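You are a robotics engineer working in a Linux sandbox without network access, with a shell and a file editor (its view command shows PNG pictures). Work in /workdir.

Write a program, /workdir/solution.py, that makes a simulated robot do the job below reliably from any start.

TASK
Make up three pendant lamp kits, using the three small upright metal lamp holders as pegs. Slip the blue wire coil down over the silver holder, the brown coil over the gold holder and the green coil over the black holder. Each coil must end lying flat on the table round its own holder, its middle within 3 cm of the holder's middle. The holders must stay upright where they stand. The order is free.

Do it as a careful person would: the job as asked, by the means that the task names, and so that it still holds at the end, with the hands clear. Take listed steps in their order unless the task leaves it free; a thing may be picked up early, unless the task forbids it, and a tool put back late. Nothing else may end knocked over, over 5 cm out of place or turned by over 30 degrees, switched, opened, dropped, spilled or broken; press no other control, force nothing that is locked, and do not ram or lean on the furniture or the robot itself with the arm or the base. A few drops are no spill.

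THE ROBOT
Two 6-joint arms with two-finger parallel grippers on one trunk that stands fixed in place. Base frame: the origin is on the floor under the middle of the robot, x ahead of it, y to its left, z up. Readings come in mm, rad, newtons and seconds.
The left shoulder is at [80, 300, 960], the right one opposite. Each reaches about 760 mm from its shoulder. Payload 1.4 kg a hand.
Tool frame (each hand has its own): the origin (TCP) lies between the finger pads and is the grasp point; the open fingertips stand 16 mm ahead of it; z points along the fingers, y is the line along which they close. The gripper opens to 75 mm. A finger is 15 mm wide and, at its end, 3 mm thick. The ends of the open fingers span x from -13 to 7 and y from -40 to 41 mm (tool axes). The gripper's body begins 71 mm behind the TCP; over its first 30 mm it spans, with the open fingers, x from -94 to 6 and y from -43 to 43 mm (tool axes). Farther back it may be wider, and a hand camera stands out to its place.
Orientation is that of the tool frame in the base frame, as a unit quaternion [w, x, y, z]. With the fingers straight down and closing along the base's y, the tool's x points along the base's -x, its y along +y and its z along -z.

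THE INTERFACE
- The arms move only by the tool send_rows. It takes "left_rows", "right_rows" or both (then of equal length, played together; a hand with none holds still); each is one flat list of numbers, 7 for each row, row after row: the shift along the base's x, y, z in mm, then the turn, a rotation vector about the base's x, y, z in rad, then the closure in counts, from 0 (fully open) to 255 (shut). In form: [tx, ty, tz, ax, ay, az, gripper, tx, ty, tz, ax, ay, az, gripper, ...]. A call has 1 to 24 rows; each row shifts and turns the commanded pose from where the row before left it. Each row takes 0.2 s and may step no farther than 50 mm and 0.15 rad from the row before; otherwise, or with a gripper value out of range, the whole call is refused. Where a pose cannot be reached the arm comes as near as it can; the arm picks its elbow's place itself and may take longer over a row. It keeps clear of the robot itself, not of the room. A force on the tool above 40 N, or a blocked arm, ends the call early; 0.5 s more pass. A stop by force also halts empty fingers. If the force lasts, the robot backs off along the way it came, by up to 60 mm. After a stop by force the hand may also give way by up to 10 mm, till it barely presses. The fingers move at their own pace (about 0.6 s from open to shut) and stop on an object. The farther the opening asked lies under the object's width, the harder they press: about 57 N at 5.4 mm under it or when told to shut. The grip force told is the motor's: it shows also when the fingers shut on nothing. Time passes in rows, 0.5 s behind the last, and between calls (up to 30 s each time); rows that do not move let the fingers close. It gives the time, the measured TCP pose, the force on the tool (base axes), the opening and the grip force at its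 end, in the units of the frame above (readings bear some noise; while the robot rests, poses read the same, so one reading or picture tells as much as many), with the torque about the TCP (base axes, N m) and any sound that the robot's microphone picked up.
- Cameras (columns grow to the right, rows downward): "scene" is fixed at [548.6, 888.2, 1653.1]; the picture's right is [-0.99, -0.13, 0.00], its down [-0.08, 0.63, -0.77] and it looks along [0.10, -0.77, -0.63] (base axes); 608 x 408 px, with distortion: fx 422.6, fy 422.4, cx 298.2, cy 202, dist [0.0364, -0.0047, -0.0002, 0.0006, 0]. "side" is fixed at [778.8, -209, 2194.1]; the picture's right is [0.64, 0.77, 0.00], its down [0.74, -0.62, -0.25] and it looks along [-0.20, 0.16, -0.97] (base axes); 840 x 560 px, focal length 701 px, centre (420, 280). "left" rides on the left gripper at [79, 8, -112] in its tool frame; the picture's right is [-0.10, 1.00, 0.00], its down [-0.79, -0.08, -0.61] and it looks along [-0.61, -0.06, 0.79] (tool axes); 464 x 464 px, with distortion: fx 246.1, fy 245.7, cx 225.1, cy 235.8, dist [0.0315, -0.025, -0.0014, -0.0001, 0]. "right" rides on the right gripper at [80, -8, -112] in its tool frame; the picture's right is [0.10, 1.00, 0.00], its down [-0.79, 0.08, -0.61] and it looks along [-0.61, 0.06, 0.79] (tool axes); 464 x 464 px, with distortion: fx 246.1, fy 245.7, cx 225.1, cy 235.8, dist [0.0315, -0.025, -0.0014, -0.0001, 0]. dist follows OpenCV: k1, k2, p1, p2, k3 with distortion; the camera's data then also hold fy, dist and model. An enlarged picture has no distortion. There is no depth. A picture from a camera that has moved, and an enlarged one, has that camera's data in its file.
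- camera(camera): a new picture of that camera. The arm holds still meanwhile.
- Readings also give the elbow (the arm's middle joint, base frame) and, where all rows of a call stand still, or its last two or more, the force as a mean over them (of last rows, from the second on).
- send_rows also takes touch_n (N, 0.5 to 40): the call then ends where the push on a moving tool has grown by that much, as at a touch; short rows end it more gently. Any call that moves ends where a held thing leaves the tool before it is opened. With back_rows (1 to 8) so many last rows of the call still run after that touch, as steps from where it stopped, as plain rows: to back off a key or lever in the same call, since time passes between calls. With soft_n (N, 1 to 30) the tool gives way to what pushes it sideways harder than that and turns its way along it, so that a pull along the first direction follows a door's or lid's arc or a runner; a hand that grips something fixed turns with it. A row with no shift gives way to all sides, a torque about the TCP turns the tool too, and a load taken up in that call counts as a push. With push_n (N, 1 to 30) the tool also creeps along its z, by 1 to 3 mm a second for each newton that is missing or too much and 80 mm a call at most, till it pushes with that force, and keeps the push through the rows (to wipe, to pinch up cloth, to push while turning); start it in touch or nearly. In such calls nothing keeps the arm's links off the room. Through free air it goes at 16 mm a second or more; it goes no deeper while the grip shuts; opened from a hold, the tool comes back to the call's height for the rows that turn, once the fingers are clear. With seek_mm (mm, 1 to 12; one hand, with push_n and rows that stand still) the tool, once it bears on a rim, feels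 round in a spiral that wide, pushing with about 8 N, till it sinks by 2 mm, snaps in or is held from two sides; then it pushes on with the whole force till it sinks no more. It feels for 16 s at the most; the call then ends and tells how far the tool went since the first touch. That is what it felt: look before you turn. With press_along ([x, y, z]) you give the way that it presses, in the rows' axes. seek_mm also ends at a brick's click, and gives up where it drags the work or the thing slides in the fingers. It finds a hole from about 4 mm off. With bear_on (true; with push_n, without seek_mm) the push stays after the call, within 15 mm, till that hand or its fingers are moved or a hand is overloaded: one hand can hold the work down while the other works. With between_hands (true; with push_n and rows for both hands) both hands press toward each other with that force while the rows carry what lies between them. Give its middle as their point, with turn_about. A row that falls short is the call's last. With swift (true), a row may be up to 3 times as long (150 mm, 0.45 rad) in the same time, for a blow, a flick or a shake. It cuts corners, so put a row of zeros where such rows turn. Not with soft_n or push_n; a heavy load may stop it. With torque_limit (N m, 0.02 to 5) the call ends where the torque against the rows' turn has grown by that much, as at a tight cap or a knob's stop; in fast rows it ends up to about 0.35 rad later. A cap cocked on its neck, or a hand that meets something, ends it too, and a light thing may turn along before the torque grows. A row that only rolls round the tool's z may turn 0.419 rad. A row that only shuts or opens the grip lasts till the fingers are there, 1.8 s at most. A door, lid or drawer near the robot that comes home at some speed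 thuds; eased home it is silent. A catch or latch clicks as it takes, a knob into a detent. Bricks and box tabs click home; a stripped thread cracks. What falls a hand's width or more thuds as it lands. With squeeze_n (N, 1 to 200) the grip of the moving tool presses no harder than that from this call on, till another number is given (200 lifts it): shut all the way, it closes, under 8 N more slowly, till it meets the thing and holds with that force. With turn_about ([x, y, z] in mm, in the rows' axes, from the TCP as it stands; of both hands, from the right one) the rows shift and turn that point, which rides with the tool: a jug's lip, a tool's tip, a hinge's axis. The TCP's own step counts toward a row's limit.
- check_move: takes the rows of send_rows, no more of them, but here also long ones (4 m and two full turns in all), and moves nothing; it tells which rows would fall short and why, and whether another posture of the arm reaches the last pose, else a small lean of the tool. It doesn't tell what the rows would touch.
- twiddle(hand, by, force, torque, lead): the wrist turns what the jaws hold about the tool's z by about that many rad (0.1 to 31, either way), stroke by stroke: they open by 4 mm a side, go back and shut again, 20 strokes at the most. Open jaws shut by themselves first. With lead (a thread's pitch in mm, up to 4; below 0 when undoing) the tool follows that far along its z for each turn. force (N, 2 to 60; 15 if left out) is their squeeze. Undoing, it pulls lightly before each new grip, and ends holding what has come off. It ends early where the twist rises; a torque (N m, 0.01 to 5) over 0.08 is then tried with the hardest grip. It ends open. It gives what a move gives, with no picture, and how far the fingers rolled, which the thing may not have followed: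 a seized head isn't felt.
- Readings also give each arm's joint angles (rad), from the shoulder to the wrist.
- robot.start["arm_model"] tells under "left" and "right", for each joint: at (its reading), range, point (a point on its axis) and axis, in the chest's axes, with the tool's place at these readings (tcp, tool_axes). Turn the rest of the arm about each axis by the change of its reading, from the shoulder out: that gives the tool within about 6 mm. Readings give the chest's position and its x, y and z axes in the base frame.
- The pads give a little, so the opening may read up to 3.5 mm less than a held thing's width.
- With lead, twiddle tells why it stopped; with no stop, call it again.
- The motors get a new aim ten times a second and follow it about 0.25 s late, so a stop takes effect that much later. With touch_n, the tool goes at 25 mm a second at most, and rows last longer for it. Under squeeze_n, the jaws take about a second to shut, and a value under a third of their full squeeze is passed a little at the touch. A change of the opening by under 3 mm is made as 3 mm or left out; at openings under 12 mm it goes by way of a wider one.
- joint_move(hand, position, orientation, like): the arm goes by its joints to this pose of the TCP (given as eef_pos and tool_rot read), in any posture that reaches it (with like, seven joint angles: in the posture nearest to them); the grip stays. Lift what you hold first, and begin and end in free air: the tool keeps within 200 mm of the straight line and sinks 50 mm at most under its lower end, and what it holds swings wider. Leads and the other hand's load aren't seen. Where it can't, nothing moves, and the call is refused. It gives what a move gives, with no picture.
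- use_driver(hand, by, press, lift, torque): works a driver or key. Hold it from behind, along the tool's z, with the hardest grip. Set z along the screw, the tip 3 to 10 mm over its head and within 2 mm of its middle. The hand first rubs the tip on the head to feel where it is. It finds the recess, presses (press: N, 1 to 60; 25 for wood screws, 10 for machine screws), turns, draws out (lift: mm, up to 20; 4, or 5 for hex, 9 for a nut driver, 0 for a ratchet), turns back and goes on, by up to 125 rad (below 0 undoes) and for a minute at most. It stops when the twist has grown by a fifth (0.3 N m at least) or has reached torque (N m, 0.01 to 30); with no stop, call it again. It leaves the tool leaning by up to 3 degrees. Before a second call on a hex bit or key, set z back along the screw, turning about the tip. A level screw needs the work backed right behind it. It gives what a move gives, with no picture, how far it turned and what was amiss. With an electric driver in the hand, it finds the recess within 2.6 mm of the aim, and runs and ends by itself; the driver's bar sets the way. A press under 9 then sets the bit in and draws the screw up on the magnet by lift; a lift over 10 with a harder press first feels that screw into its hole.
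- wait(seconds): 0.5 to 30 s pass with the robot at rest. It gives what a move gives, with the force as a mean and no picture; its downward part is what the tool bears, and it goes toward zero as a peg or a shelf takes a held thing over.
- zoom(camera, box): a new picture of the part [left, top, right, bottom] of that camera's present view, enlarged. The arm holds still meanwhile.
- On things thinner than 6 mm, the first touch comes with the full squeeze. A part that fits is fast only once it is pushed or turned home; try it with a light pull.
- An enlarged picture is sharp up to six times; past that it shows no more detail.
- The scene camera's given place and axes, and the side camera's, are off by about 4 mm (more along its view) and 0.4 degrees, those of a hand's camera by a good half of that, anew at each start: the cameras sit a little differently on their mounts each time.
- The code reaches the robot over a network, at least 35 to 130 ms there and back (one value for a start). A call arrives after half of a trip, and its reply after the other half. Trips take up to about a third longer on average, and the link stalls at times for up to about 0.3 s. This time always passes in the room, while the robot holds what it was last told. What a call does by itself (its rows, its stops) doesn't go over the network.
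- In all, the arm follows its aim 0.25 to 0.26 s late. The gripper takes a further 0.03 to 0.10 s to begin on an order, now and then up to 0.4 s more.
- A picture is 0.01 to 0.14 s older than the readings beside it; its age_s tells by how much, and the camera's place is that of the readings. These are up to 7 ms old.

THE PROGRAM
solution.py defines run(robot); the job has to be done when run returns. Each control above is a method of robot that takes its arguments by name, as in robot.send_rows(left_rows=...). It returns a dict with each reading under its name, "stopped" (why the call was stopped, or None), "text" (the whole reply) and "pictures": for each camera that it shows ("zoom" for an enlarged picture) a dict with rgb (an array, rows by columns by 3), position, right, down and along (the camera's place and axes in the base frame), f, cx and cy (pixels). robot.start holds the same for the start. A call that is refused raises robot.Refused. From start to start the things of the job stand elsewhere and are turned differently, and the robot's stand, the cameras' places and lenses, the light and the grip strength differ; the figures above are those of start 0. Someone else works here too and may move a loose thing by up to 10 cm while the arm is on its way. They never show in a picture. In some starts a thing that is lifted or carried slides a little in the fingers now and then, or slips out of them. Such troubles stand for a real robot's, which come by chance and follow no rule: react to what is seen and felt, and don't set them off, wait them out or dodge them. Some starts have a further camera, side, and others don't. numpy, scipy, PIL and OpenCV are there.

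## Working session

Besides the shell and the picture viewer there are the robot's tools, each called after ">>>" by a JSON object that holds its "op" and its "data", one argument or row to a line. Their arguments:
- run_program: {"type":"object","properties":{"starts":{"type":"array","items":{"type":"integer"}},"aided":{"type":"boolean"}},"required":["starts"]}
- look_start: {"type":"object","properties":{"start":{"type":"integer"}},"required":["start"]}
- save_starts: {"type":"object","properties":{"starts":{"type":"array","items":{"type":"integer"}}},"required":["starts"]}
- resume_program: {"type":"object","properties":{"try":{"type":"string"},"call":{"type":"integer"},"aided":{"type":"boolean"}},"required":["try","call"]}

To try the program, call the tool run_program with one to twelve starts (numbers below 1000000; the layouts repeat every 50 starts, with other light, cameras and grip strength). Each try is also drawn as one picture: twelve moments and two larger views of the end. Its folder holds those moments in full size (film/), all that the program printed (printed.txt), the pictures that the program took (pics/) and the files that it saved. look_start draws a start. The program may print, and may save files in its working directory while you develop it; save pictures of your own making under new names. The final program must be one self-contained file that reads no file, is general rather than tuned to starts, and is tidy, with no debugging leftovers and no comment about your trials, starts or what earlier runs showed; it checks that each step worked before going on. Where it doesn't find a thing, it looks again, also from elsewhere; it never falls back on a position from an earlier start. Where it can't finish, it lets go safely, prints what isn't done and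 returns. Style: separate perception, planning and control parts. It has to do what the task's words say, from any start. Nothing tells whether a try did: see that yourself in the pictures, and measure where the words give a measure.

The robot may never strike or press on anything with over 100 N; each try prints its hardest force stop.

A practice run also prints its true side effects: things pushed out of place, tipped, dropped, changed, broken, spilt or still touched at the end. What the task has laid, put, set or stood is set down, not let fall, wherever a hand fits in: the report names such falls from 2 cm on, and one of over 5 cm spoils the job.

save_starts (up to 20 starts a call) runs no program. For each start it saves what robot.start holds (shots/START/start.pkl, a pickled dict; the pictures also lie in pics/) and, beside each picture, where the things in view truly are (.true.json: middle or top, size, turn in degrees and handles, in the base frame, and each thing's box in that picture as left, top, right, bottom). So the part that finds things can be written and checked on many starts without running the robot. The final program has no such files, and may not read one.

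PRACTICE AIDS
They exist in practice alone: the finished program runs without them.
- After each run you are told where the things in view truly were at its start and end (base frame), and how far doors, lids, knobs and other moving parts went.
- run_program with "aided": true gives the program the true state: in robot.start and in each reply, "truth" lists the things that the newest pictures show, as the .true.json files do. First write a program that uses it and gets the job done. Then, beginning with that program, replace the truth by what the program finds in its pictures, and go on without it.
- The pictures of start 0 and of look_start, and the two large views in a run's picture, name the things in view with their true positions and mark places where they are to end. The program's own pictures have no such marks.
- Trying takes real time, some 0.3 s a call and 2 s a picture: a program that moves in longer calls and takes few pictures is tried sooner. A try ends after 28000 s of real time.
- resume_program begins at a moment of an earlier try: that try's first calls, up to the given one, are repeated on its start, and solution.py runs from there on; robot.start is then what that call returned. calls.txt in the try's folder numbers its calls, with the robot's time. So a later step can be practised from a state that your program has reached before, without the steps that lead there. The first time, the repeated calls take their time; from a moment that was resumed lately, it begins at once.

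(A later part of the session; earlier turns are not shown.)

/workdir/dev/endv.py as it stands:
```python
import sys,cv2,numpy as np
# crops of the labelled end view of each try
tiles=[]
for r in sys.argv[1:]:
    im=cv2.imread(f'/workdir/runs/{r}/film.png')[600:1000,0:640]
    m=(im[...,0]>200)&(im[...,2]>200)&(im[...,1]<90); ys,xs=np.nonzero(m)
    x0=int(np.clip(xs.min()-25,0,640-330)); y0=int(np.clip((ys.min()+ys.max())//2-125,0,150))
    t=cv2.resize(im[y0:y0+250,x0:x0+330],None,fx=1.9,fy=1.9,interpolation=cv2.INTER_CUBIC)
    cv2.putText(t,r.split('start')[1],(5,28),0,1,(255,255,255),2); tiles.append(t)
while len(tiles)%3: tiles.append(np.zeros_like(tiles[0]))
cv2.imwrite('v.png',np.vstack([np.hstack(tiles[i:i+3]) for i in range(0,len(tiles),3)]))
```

View /workdir/dev/m1.png

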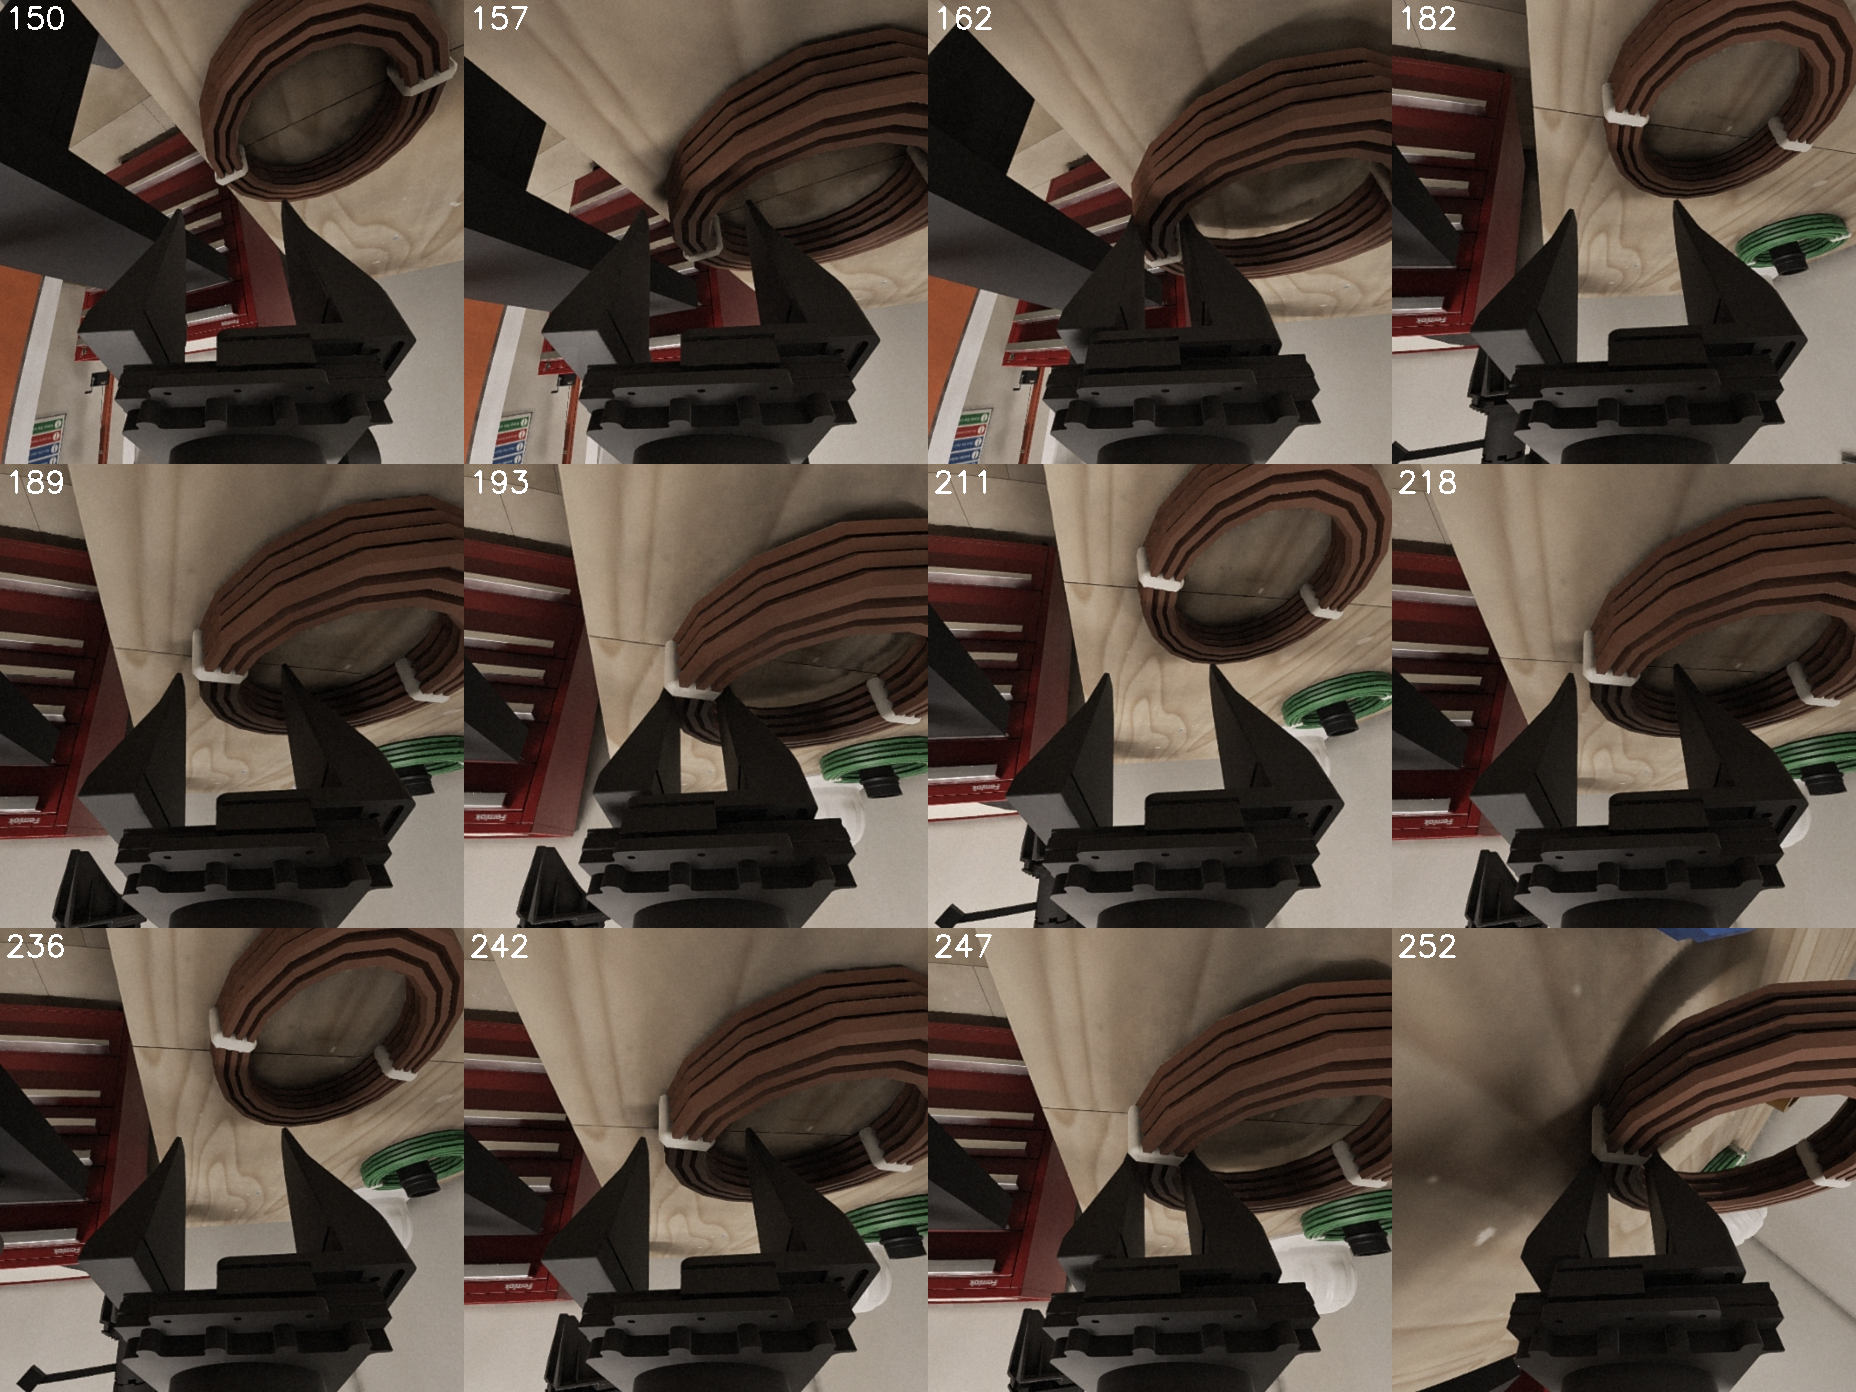

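>>> {"op": "run_program", "data": {
  "starts": [40,41,42,43,44,45,46,47,48,49]
}}

```text
start 40: the program ran to its end; ended at 312 s after 141 calls; force stops 0; side effects: none; picture: runs/050_start40/film.png
truly, at the start (base frame, mm): wire coil middle [485.0, 238.0, 895.0], turned 28.0 degrees; store table top [680.0, -50.0, 880.0], turned -90.0 degrees; wire coil middle [480.0, -10.0, 895.0], turned -180.0 degrees; wire coil middle [452.0, -222.0, 895.0], turned 83.0 degrees; lamp holder middle [662.0, -390.0, 911.0], turned -180.0 degrees; lamp holder middle [626.0, -45.0, 911.0], turned 180.0 degrees
truly, at the end (base frame, mm): wire coil middle [746.0, 190.0, 895.0], turned 61.0 degrees; store table top [680.0, -50.0, 880.0], turned -90.0 degrees; wire coil middle [634.0, -35.0, 895.0], turned -152.0 degrees; wire coil middle [664.0, -379.0, 895.0], turned 97.0 degrees; lamp holder middle [662.0, -390.0, 911.0], turned -180.0 degrees; top tool cabinet drawer middle [-100.0, -641.0, 872.0], slid to 0.0 (shut 0.0, open 375.0)
truly, parts that move: top tool cabinet drawer slides from 0 (shut) to 375 (open) mm: 0 at the start, 0 to 0 on the way, 0 at the end

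start 41: the program ran to its end; ended at 314 s after 149 calls; force stops 0; side effects: none; picture: runs/050_start41/film.png
truly, at the start (base frame, mm): wire coil middle [548.0, 127.0, 895.0], turned 5.0 degrees; store table top [680.0, -100.0, 880.0], turned -90.0 degrees; wire coil middle [489.0, -84.0, 895.0], turned -79.0 degrees; wire coil middle [498.0, -321.0, 895.0], turned -20.0 degrees; lamp holder middle [675.0, 317.0, 911.0], turned -180.0 degrees
truly, at the end (base frame, mm): wire coil middle [682.0, 319.0, 895.0], turned -8.0 degrees; store table top [680.0, -100.0, 880.0], turned -90.0 degrees; wire coil middle [699.0, 12.0, 895.0], turned -127.0 degrees; wire coil middle [780.0, -261.0, 895.0], turned -11.0 degrees; lamp holder middle [675.0, 317.0, 911.0], turned -180.0 degrees

start 42: the program ran to its end; ended at 381 s after 183 calls; force stops 0; side effects: none; picture: runs/050_start42/film.png
truly, at the start (base frame, mm): wire coil middle [522.0, 307.0, 895.0], turned 17.0 degrees; store table top [630.0, -50.0, 880.0], turned -90.0 degrees; wire coil middle [419.0, -1.0, 895.0], turned -100.0 degrees; wire coil middle [444.0, -255.0, 895.0], turned -65.0 degrees; lamp holder middle [675.0, -244.0, 911.0], turned -180.0 degrees; lamp holder middle [724.0, 274.0, 911.0], turned -180.0 degrees
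truly, at the end (base frame, mm): wire coil middle [725.0, 274.0, 895.0], turned -10.0 degrees; store table top [630.0, -50.0, 880.0], turned -90.0 degrees; wire coil middle [719.0, 59.0, 895.0], turned -127.0 degrees; wire coil middle [672.0, -241.0, 895.0], turned -57.0 degrees
A setback with the brown coil: stopped in row 9 (left hand): the held thing left the tool; the commanded pose is now the measured one.

start 43: the program ran to its end; ended at 301 s after 149 calls; force stops 0; side effects: none; picture: runs/050_start43/film.png
truly, at the start (base frame, mm): wire coil middle [447.0, 146.0, 895.0], turned -90.0 degrees; store table top [680.0, -100.0, 880.0], turned -90.0 degrees; wire coil middle [480.0, -60.0, 895.0], turned -180.0 degrees; wire coil middle [490.0, -319.0, 895.0], turned -160.0 degrees; lamp holder middle [601.0, -90.0, 911.0], turned -180.0 degrees; lamp holder middle [662.0, 81.0, 911.0], turned -180.0 degrees
truly, at the end (base frame, mm): wire coil middle [664.0, 81.0, 895.0], turned -87.0 degrees; store table top [680.0, -100.0, 880.0], turned -90.0 degrees; wire coil middle [618.0, -86.0, 895.0], turned -151.0 degrees; wire coil middle [791.0, -229.0, 895.0], turned -158.0 degrees

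start 44: the program ran to its end; ended at 398 s after 206 calls; force stops 0; side effects: none; picture: runs/050_start44/film.png
truly, at the start (base frame, mm): wire coil middle [485.0, 218.0, 895.0], turned -18.0 degrees; store table top [630.0, -50.0, 880.0], turned -90.0 degrees; wire coil middle [447.0, -29.0, 895.0], turned 88.0 degrees; wire coil middle [402.0, -273.0, 895.0], turned -88.0 degrees; lamp holder middle [566.0, -366.0, 911.0], turned -180.0 degrees; lamp holder middle [624.0, 289.0, 911.0], turned -180.0 degrees
truly, at the end (base frame, mm): wire coil middle [637.0, 285.0, 895.0], turned -20.0 degrees; store table top [630.0, -50.0, 880.0], turned -90.0 degrees; wire coil middle [703.0, -8.0, 895.0], turned 65.0 degrees; wire coil middle [574.0, -364.0, 895.0], turned -80.0 degrees; lamp holder middle [566.0, -366.0, 911.0], turned -180.0 degrees; lamp holder middle [624.0, 289.0, 911.0], turned -180.0 degrees
A setback with the green coil: stopped in row 7 (right hand): the held thing left the tool; the commanded pose is now the measured one.
A setback with the green coil: stopped in row 6 (right hand): the held thing left the tool; the commanded pose is now the measured one.

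start 45: the program ran to its end; ended at 304 s after 148 calls; force stops 0; side effects: none; picture: runs/050_start45/film.png
truly, at the start (base frame, mm): wire coil middle [412.0, 230.0, 895.0], turned 173.0 degrees; store table top [630.0, -50.0, 880.0], turned -90.0 degrees; wire coil middle [429.0, 12.0, 895.0], turned -65.0 degrees; wire coil middle [454.0, -326.0, 895.0], turned 5.0 degrees; lamp holder middle [556.0, 365.0, 911.0], turned -180.0 degrees; lamp holder middle [615.0, -349.0, 911.0], turned -180.0 degrees; lamp holder middle [628.0, -63.0, 911.0], turned 180.0 degrees
truly, at the end (base frame, mm): wire coil middle [568.0, 363.0, 895.0], turned -173.0 degrees; store table top [630.0, -50.0, 880.0], turned -90.0 degrees; wire coil middle [626.0, -63.0, 895.0], turned -55.0 degrees; wire coil middle [626.0, -349.0, 895.0], turned 8.0 degrees; lamp holder middle [556.0, 365.0, 911.0], turned -180.0 degrees; lamp holder middle [615.0, -349.0, 911.0], turned -180.0 degrees

start 46: the program ran to its end; ended at 319 s after 145 calls; force stops 0; side effects: none; picture: runs/050_start46/film.png
truly, at the start (base frame, mm): wire coil middle [458.0, 241.0, 895.0], turned 174.0 degrees; store table top [630.0, -100.0, 880.0], turned -90.0 degrees; wire coil middle [397.0, -45.0, 895.0], turned -7.0 degrees; wire coil middle [394.0, -267.0, 895.0], turned -100.0 degrees; lamp holder middle [656.0, 276.0, 911.0], turned -180.0 degrees; lamp holder middle [557.0, 23.0, 911.0], turned -180.0 degrees; lamp holder middle [669.0, -177.0, 911.0], turned -180.0 degrees
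truly, at the end (base frame, mm): wire coil middle [661.0, 275.0, 895.0], turned 162.0 degrees; store table top [630.0, -100.0, 880.0], turned -90.0 degrees; wire coil middle [555.0, 27.0, 895.0], turned 8.0 degrees; wire coil middle [680.0, -175.0, 895.0], turned -99.0 degrees; lamp holder middle [656.0, 276.0, 911.0], turned -180.0 degrees

start 47: the program ran to its end; ended at 362 s after 166 calls; force stops 1, the hardest at 40 N; side effects: none; picture: runs/050_start47/film.png
truly, at the start (base frame, mm): wire coil middle [544.0, 148.0, 895.0], turned 91.0 degrees; store table top [630.0, -50.0, 880.0], turned -90.0 degrees; wire coil middle [450.0, -122.0, 895.0], turned 52.0 degrees; wire coil middle [461.0, -348.0, 895.0], turned -17.0 degrees; lamp holder middle [565.0, 304.0, 911.0], turned -180.0 degrees; lamp holder middle [634.0, -329.0, 911.0], turned -180.0 degrees; lamp holder middle [664.0, 33.0, 911.0], turned -180.0 degrees
truly, at the end (base frame, mm): wire coil middle [564.0, 304.0, 895.0], turned 103.0 degrees; store table top [630.0, -50.0, 880.0], turned -90.0 degrees; wire coil middle [673.0, 32.0, 895.0], turned 58.0 degrees; wire coil middle [643.0, -321.0, 895.0], turned -20.0 degrees; lamp holder middle [565.0, 304.0, 911.0], turned -180.0 degrees; lamp holder middle [634.0, -329.0, 911.0], turned -180.0 degrees
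A setback with the blue coil: stopped in row 7 (left hand): the force on the tool passed its limit at 40 N (the readings are from after the stop); the commanded pose is now the measured one.

start 48: the program ran to its end; ended at 372 s after 185 calls; force stops 0; side effects: none; picture: runs/050_start48/film.png
truly, at the start (base frame, mm): wire coil middle [551.0, 201.0, 895.0], turned -88.0 degrees; store table top [630.0, -100.0, 880.0], turned -90.0 degrees; wire coil middle [398.0, -25.0, 895.0], turned -76.0 degrees; wire coil middle [444.0, -298.0, 895.0], turned -33.0 degrees; lamp holder middle [746.0, -302.0, 911.0], turned -180.0 degrees
truly, at the end (base frame, mm): wire coil middle [778.0, 155.0, 895.0], turned -110.0 degrees; store table top [630.0, -100.0, 880.0], turned -90.0 degrees; wire coil middle [761.0, -65.0, 895.0], turned -56.0 degrees; wire coil middle [751.0, -300.0, 895.0], turned -52.0 degrees
A setback with the green coil: it slid down in the fingers.

start 49: the program ran to its end; ended at 295 s after 149 calls; force stops 0; side effects: none; picture: runs/050_start49/film.png
truly, at the start (base frame, mm): wire coil middle [467.0, 257.0, 895.0], turned 80.0 degrees; store table top [680.0, -100.0, 880.0], turned -90.0 degrees; wire coil middle [516.0, 5.0, 895.0], turned 89.0 degrees; wire coil middle [525.0, -392.0, 895.0], turned 138.0 degrees; lamp holder middle [685.0, -453.0, 911.0], turned -180.0 degrees
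truly, at the end (base frame, mm): wire coil middle [780.0, 175.0, 895.0], turned 64.0 degrees; store table top [680.0, -100.0, 880.0], turned -90.0 degrees; wire coil middle [734.0, 0.0, 895.0], turned 119.0 degrees; wire coil middle [670.0, -448.0, 895.0], turned 144.0 degrees
```

```bash
cd /workdir/dev; python3 endv.py 050_start40 050_start41 050_start42 050_start43 050_start44 050_start45 && cp v.png v2.png && python3 endv.py 050_start46 050_start47 050_start48 050_start49; cd ../runs/050_start47; sed -n 1,70p calls.txt | awk '{printf "%s:%s:%s  ", $1,$2,$4} END{print ""}'; grep -i stop calls.txt; ls pics/*_left.png | xargs -n1 basename | tr '\n' ' '; ls film
```

```text
1:2.8:send_rows  2:5.2:send_rows  3:6.1:joint_move  4:8.7:send_rows  5:11.1:send_rows  6:11.9:joint_move  7:11.9:zoom  8:12.1:zoom  9:12.2:zoom  10:12.4:zoom  11:12.5:zoom  12:12.7:zoom  13:17.4:zoom  14:17.5:zoom  15:22.0:zoom  16:22.1:zoom  17:27.3:zoom  18:27.4:zoom  19:35.4:send_rows  20:40.8:send_rows  21:40.9:camera  22:43.3:zoom  23:43.4:zoom  24:52.2:send_rows  25:54.9:send_rows  26:56.2:send_rows  27:56.4:camera  28:58.5:send_rows  29:60.5:send_rows  30:63.1:send_rows  31:63.2:camera  32:64.6:zoom  33:64.7:zoom  34:67.9:send_rows  35:73.3:send_rows  36:73.4:camera  37:74.4:zoom  38:74.6:zoom  39:78.3:send_rows  40:78.4:camera  41:79.3:zoom  42:79.5:zoom  43:82.4:send_rows  44:82.5:camera  45:83.4:zoom  46:83.5:zoom  47:85.9:send_rows  48:86.0:camera  49:87.1:zoom  50:87.2:zoom  51:89.9:send_rows  52:92.2:send_rows  53:97.8:send_rows  54:100.5:send_rows  55:103.4:send_rows  56:108.8:send_rows  57:109.5:joint_move  58:109.6:zoom  59:109.7:zoom  60:114.9:zoom  61:115.0:zoom  62:120.6:zoom  63:120.7:zoom  64:128.9:send_rows  65:134.2:send_rows  66:134.3:camera  67:136.7:zoom  68:136.8:zoom  69:144.2:send_rows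  70:146.8:send_rows  
000_left.png 136_left.png 158_left.png 165_left.png 169_left.png 175_left.png 179_left.png 183_left.png 00_0s.png
01_17s.png
02_41s.png
03_73s.png
04_90s.png
05_110s.png
06_137s.png
07_167s.png
08_203s.png
09_261s.png
10_313s.png
11_362s.png
```

View /workdir/dev/v2.png

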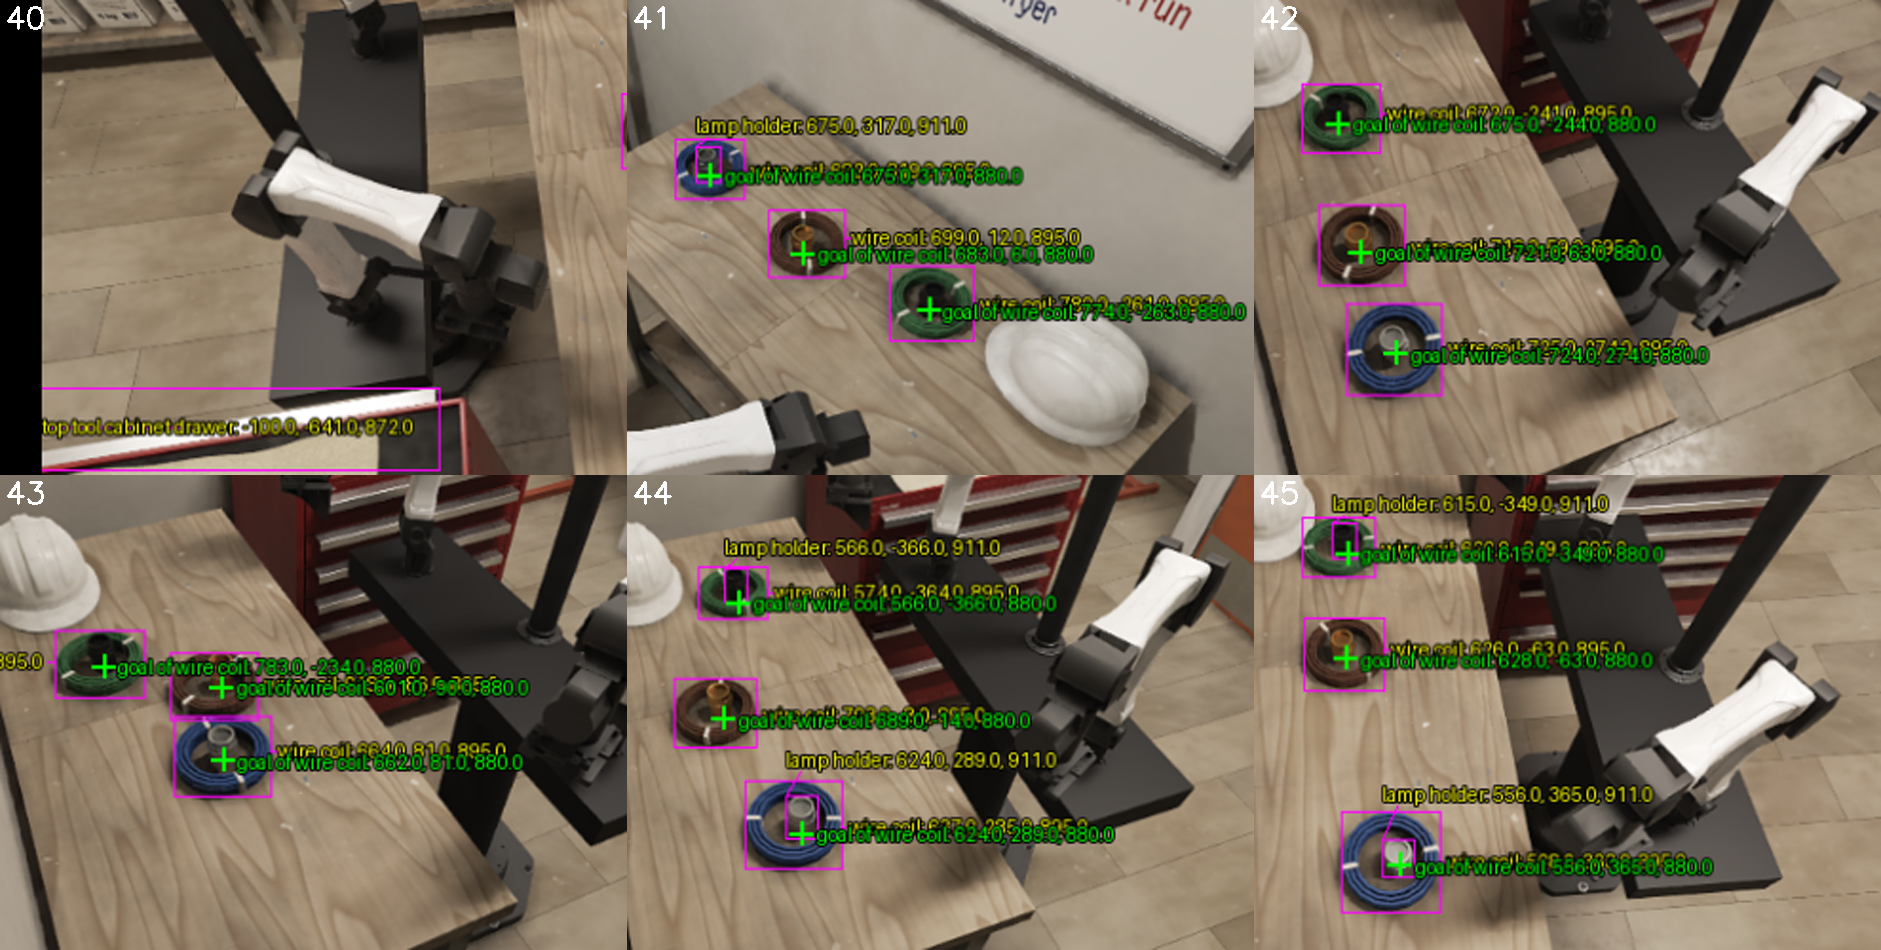

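View /workdir/dev/v.png

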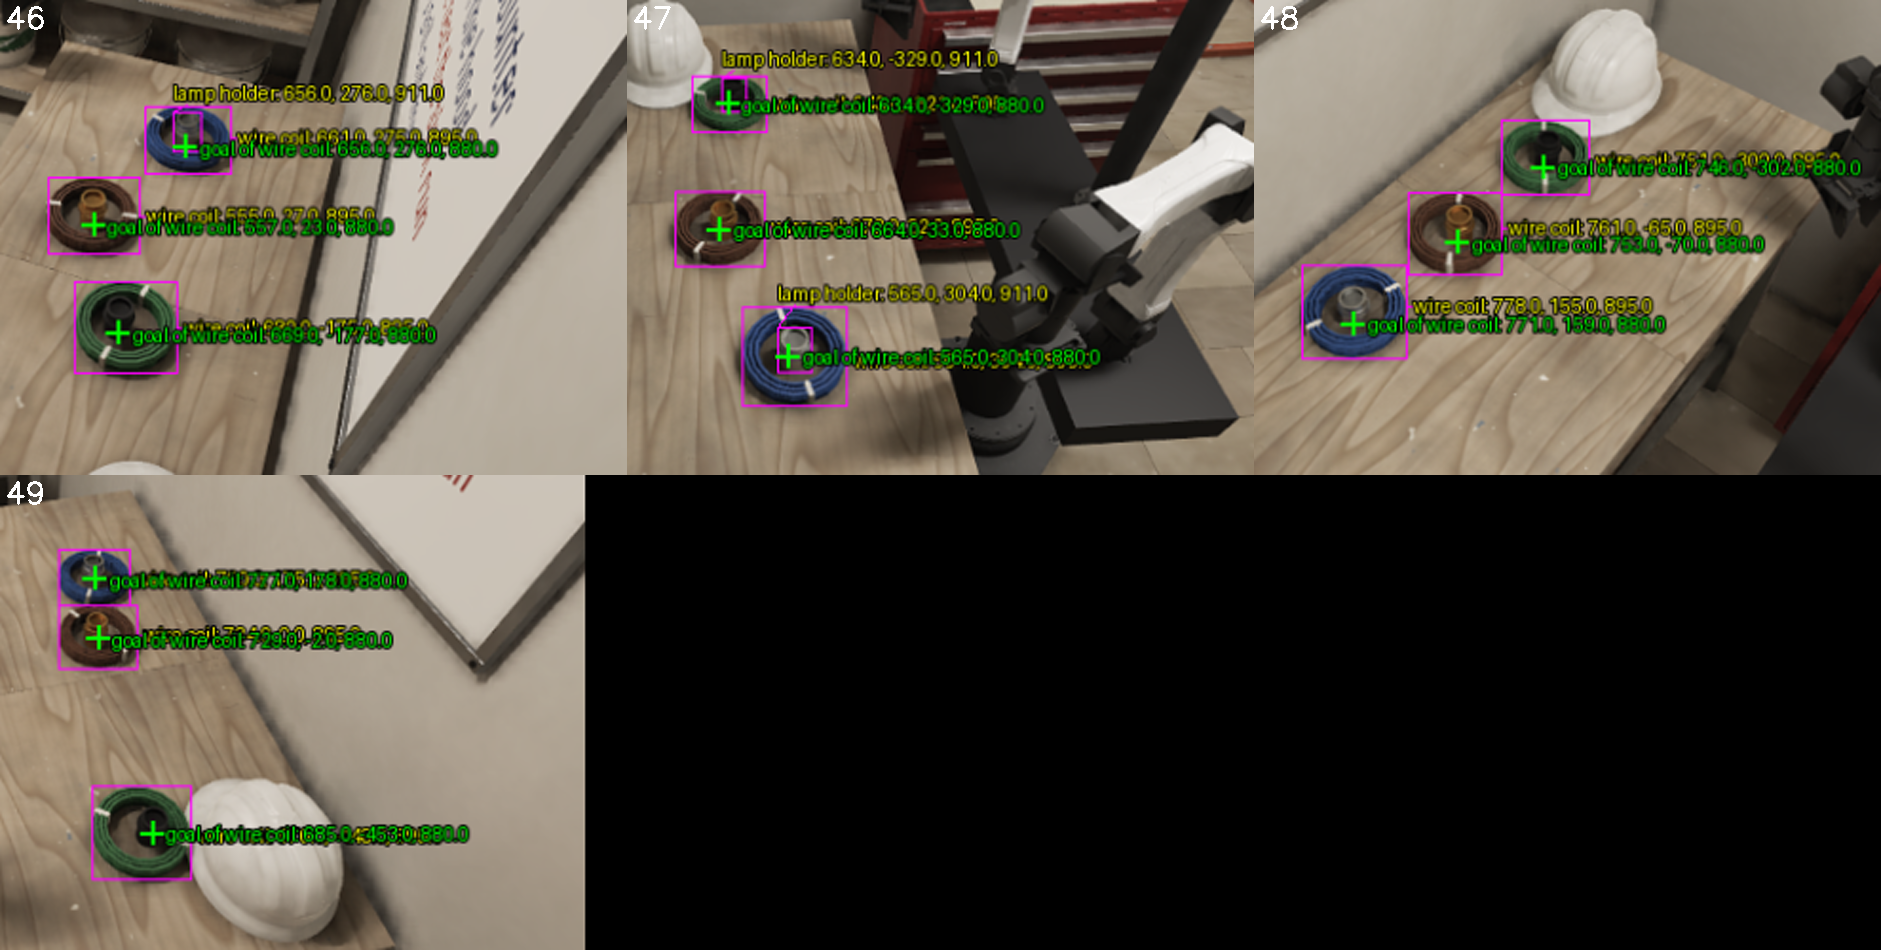

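View /workdir/runs/050_start47/film.png

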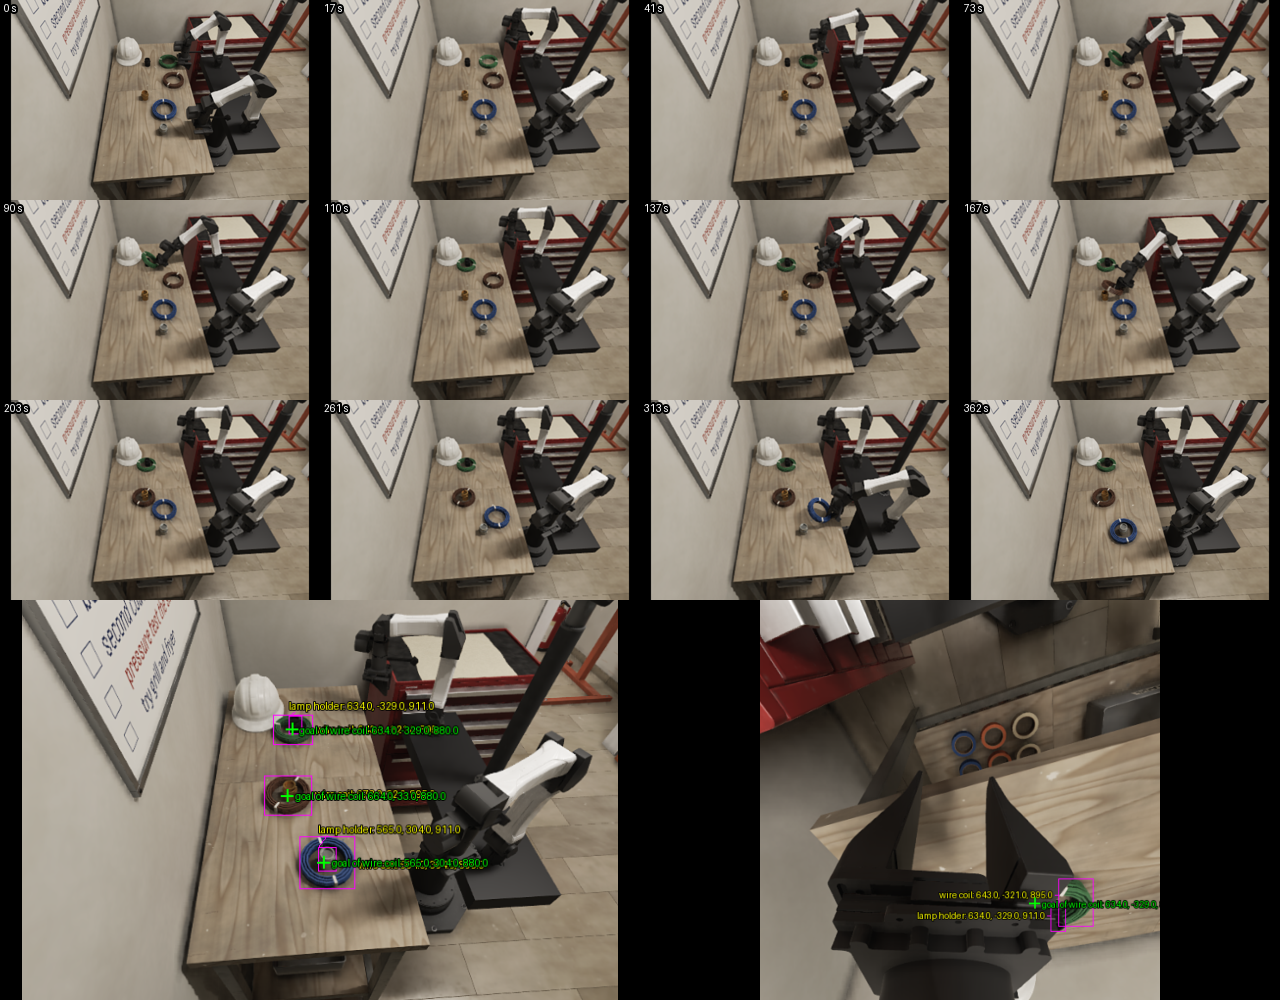

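View /workdir/runs/050_start40/film.png

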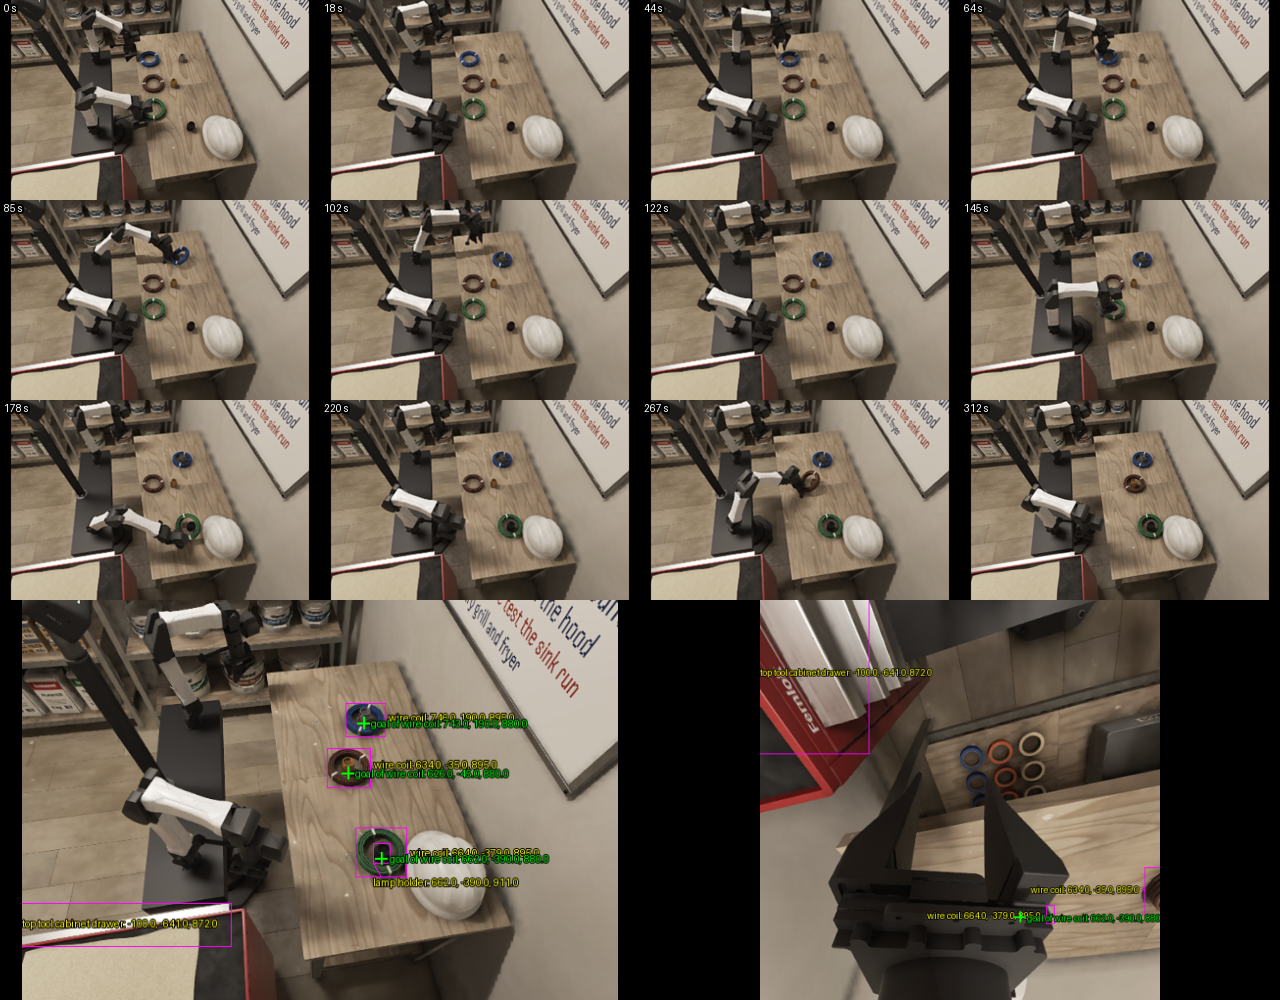

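```bash
cd /workdir/runs/050_start47; sed -n 96,166p calls.txt | awk '{printf "%s:%s:%s  ", $1,$2,$4} END{print ""}'; cd pics; ls *.png | tr '\n' ' '; python3 - <<'E'
import cv2,numpy as np,glob,json
fs=[f for f in sorted(glob.glob('*.png')) if 128<=int(f[:3])<=160]
t=[]
for f in fs:
    im=cv2.imread(f); s=400/max(im.shape[:2]); im=cv2.resize(im,None,fx=s,fy=s); c=np.zeros((400,400,3),np.uint8); c[:im.shape[0],:im.shape[1]]=im[:400,:400]
    cv2.putText(c,f[:-4],(5,28),0,.8,(255,255,255),2); t.append(c)
while len(t)%5: t.append(np.zeros_like(t[0]))
cv2.imwrite('/workdir/dev/m1.png',np.vstack([np.hstack(t[i:i+5]) for i in range(0,len(t),5)]))
E
```

```text
96:194.7:send_rows  97:197.9:send_rows  98:203.3:send_rows  99:204.1:joint_move  100:204.2:zoom  101:204.3:zoom  102:209.6:zoom  103:209.7:zoom  104:216.1:zoom  105:216.2:zoom  106:225.3:send_rows  107:226.8:send_rows  108:232.2:send_rows  109:232.5:camera  110:235.6:zoom  111:235.7:zoom  112:242.3:send_rows  113:244.2:send_rows  114:245.3:send_rows  115:247.9:send_rows  116:249.3:send_rows  117:254.7:send_rows  118:255.5:joint_move  119:255.6:zoom  120:255.7:zoom  121:260.7:zoom  122:260.8:zoom  123:267.7:zoom  124:267.9:zoom  125:276.6:send_rows  126:278.0:send_rows  127:283.4:send_rows  128:283.6:camera  129:286.9:zoom  130:287.1:zoom  131:295.9:send_rows  132:298.5:send_rows  133:299.9:send_rows  134:300.1:camera  135:302.1:send_rows  136:304.3:send_rows  137:306.9:send_rows  138:307.1:camera  139:308.2:zoom  140:308.3:zoom  141:312.9:send_rows  142:318.2:send_rows  143:318.4:camera  144:319.4:zoom  145:319.6:zoom  146:323.2:send_rows  147:323.4:camera  148:324.7:zoom  149:324.8:zoom  150:327.2:send_rows  151:327.3:camera  152:328.8:zoom  153:328.9:zoom  154:331.7:send_rows  155:333.9:send_rows  156:339.3:send_rows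  157:341.9:send_rows  158:344.9:send_rows  159:350.3:send_rows  160:351.1:joint_move  161:351.2:zoom  162:351.3:zoom  163:356.3:zoom  164:356.5:zoom  165:362.0:zoom  166:362.1:zoom  
000_left.png 000_right.png 000_scene.png 000_side.png 009_zoom.png 010_zoom.png 011_zoom.png 012_zoom.png 013_zoom.png 014_zoom.png 015_zoom.png 017_zoom.png 018_zoom.png 019_zoom.png 020_zoom.png 022_zoom.png 027_right.png 028_zoom.png 029_zoom.png 034_right.png 039_right.png 040_zoom.png 042_zoom.png 046_right.png 047_zoom.png 048_zoom.png 050_right.png 052_zoom.png 053_zoom.png 055_right.png 056_zoom.png 057_zoom.png 060_right.png 061_zoom.png 062_zoom.png 074_zoom.png 075_zoom.png 076_zoom.png 077_zoom.png 078_zoom.png 080_zoom.png 084_right.png 085_zoom.png 087_zoom.png 092_right.png 098_right.png 099_zoom.png 100_zoom.png 104_right.png 105_zoom.png 106_zoom.png 108_right.png 109_zoom.png 110_zoom.png 113_right.png 114_zoom.png 115_zoom.png 125_zoom.png 126_zoom.png 127_zoom.png 128_zoom.png 129_zoom.png 131_zoom.png 136_left.png 137_zoom.png 138_zoom.png 147_zoom.png 148_zoom.png 149_zoom.png 151_zoom.png 152_zoom.png 153_zoom.png 158_left.png 159_zoom.png 160_zoom.png 165_left.png 169_left.png 170_zoom.png 171_zoom.png 175_left.png 176_zoom.png 177_zoom.png 179_left.png 180_zoom.png 181_zoom.png 183_left.png 184_zoom.png 185_zoom.png 195_zoom.png 196_zoom.png 197_zoom.png 198_zoom.png 199_zoom.png 200_zoom.png 
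```

View /workdir/dev/m1.png

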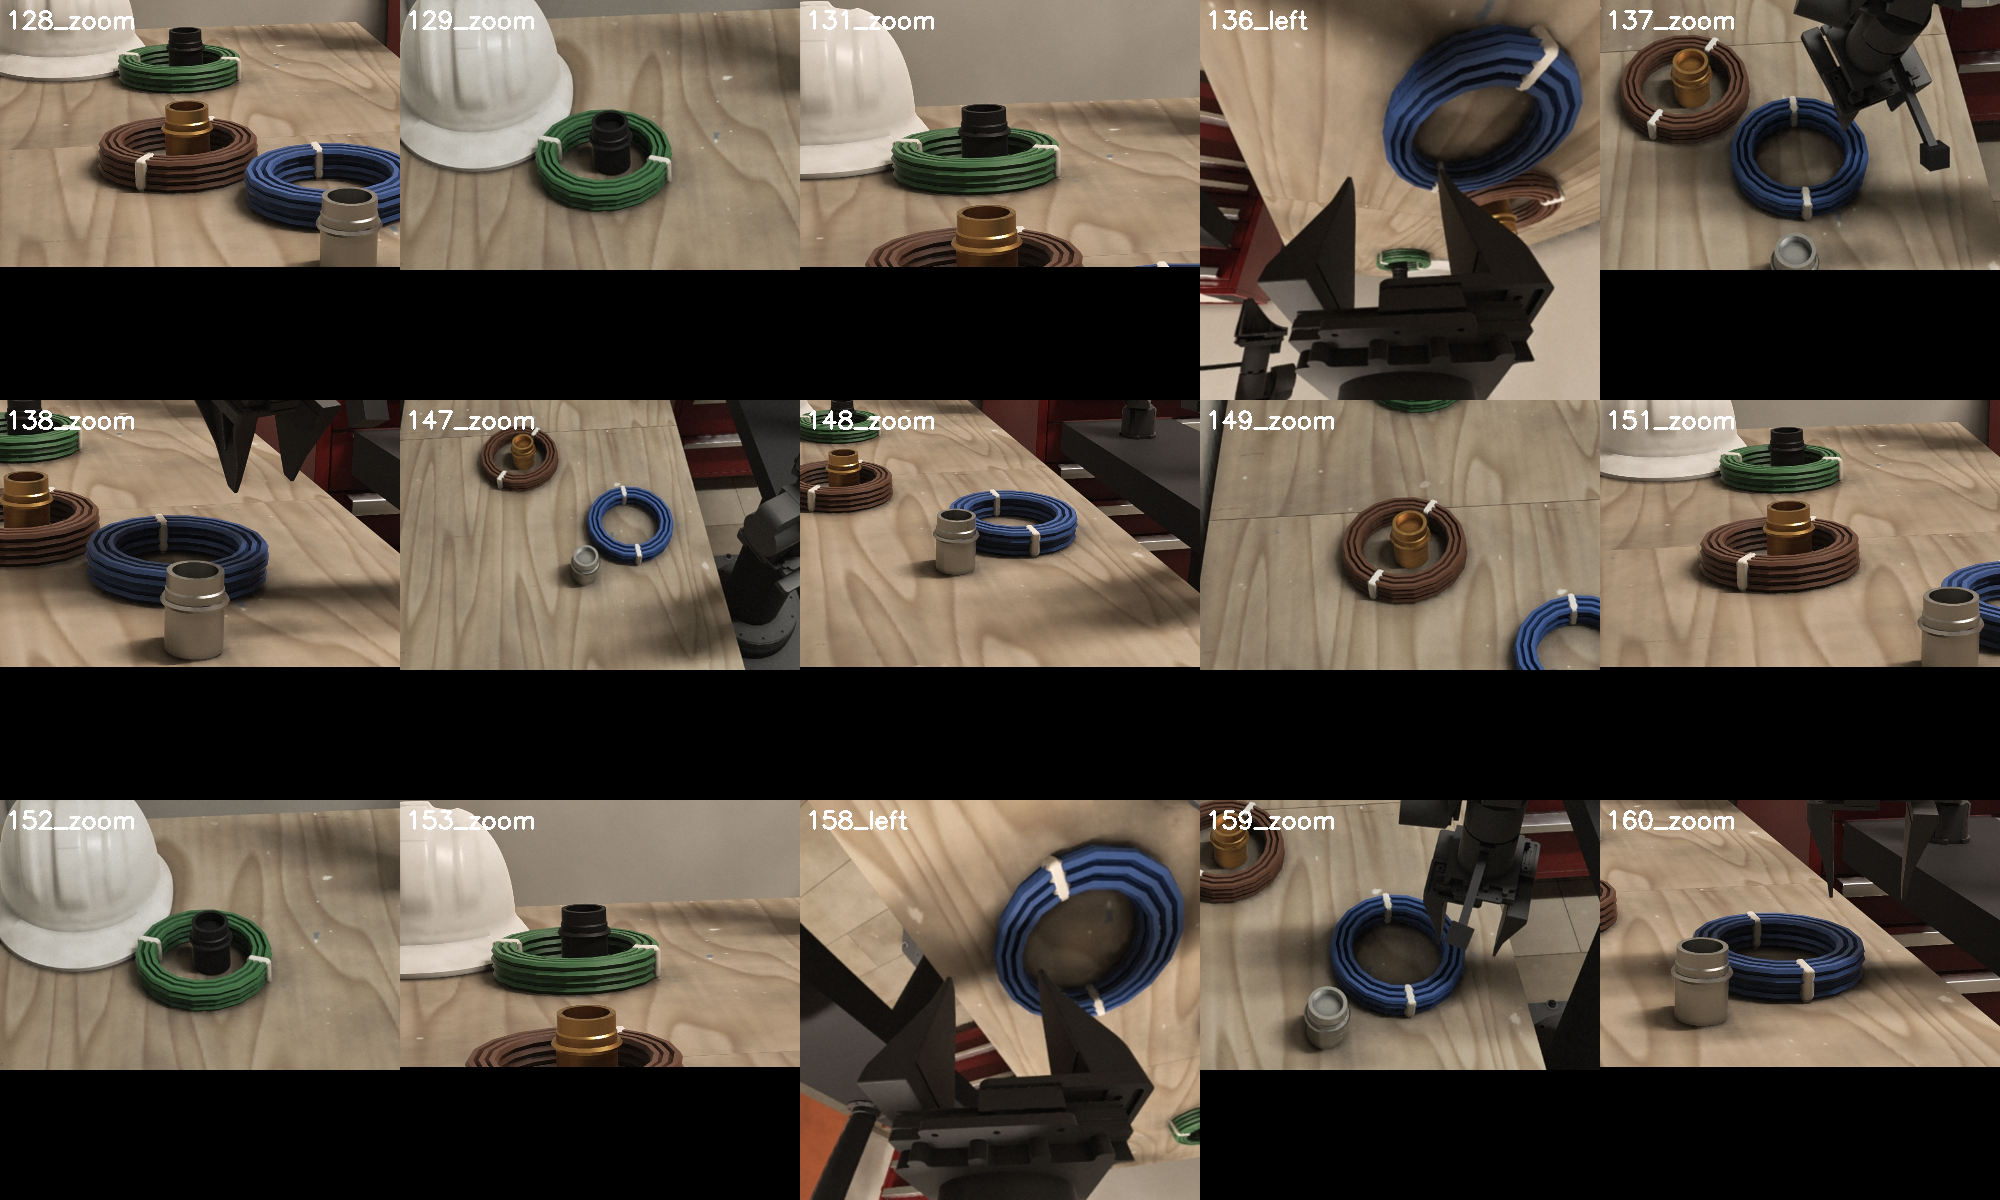

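```bash
cd /workdir; for d in runs/048_* runs/049_* runs/050_*; do cmp -s $d/solution.py solution.py || echo "DIFFERENT $d"; if [ -s $d/printed.txt ]; then echo "== $d"; cut -c1-110 $d/printed.txt; fi; done; ls -d runs/048_* runs/049_* runs/050_* | wc -l; md5sum solution.py; grep -n "open(\|truth\|pickle\|imwrite\|np.load" solution.py
```

```text
== runs/048_start20
A setback with the brown coil: it slid down in the fingers.
== runs/048_start24
A setback with the brown coil: stopped in row 10 (right hand): the held thing left the tool; the commanded pos
== runs/048_start25
A setback with the brown coil: it slid down in the fingers.
== runs/048_start28
A setback with the blue coil: stopped in row 10 (left hand): the held thing left the tool; the commanded pose 
== runs/049_start32
A setback with the green coil: stopped in row 5 (right hand): the held thing left the tool; the commanded pose
== runs/049_start38
A setback with the brown coil: stopped in row 7 (left hand): the held thing left the tool; the commanded pose 
A setback with the brown coil: stopped in row 5 (left hand): the held thing left the tool; the commanded pose 
A setback with the brown coil: stopped in row 8 (left hand): the held thing left the tool; the commanded pose 
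== runs/050_start42
A setback with the brown coil: stopped in row 9 (left hand): the held thing left the tool; the commanded pose 
== runs/050_start44
A setback with the green coil: stopped in row 7 (right hand): the held thing left the tool; the commanded pose
A setback with the green coil: stopped in row 6 (right hand): the held thing left the tool; the commanded pose
== runs/050_start47
A setback with the blue coil: stopped in row 7 (left hand): the force on the tool passed its limit at 40 N (th
== runs/050_start48
A setback with the green coil: it slid down in the fingers.
30
9d80f20feabf61fa9e71161910eeac33  solution.py
```

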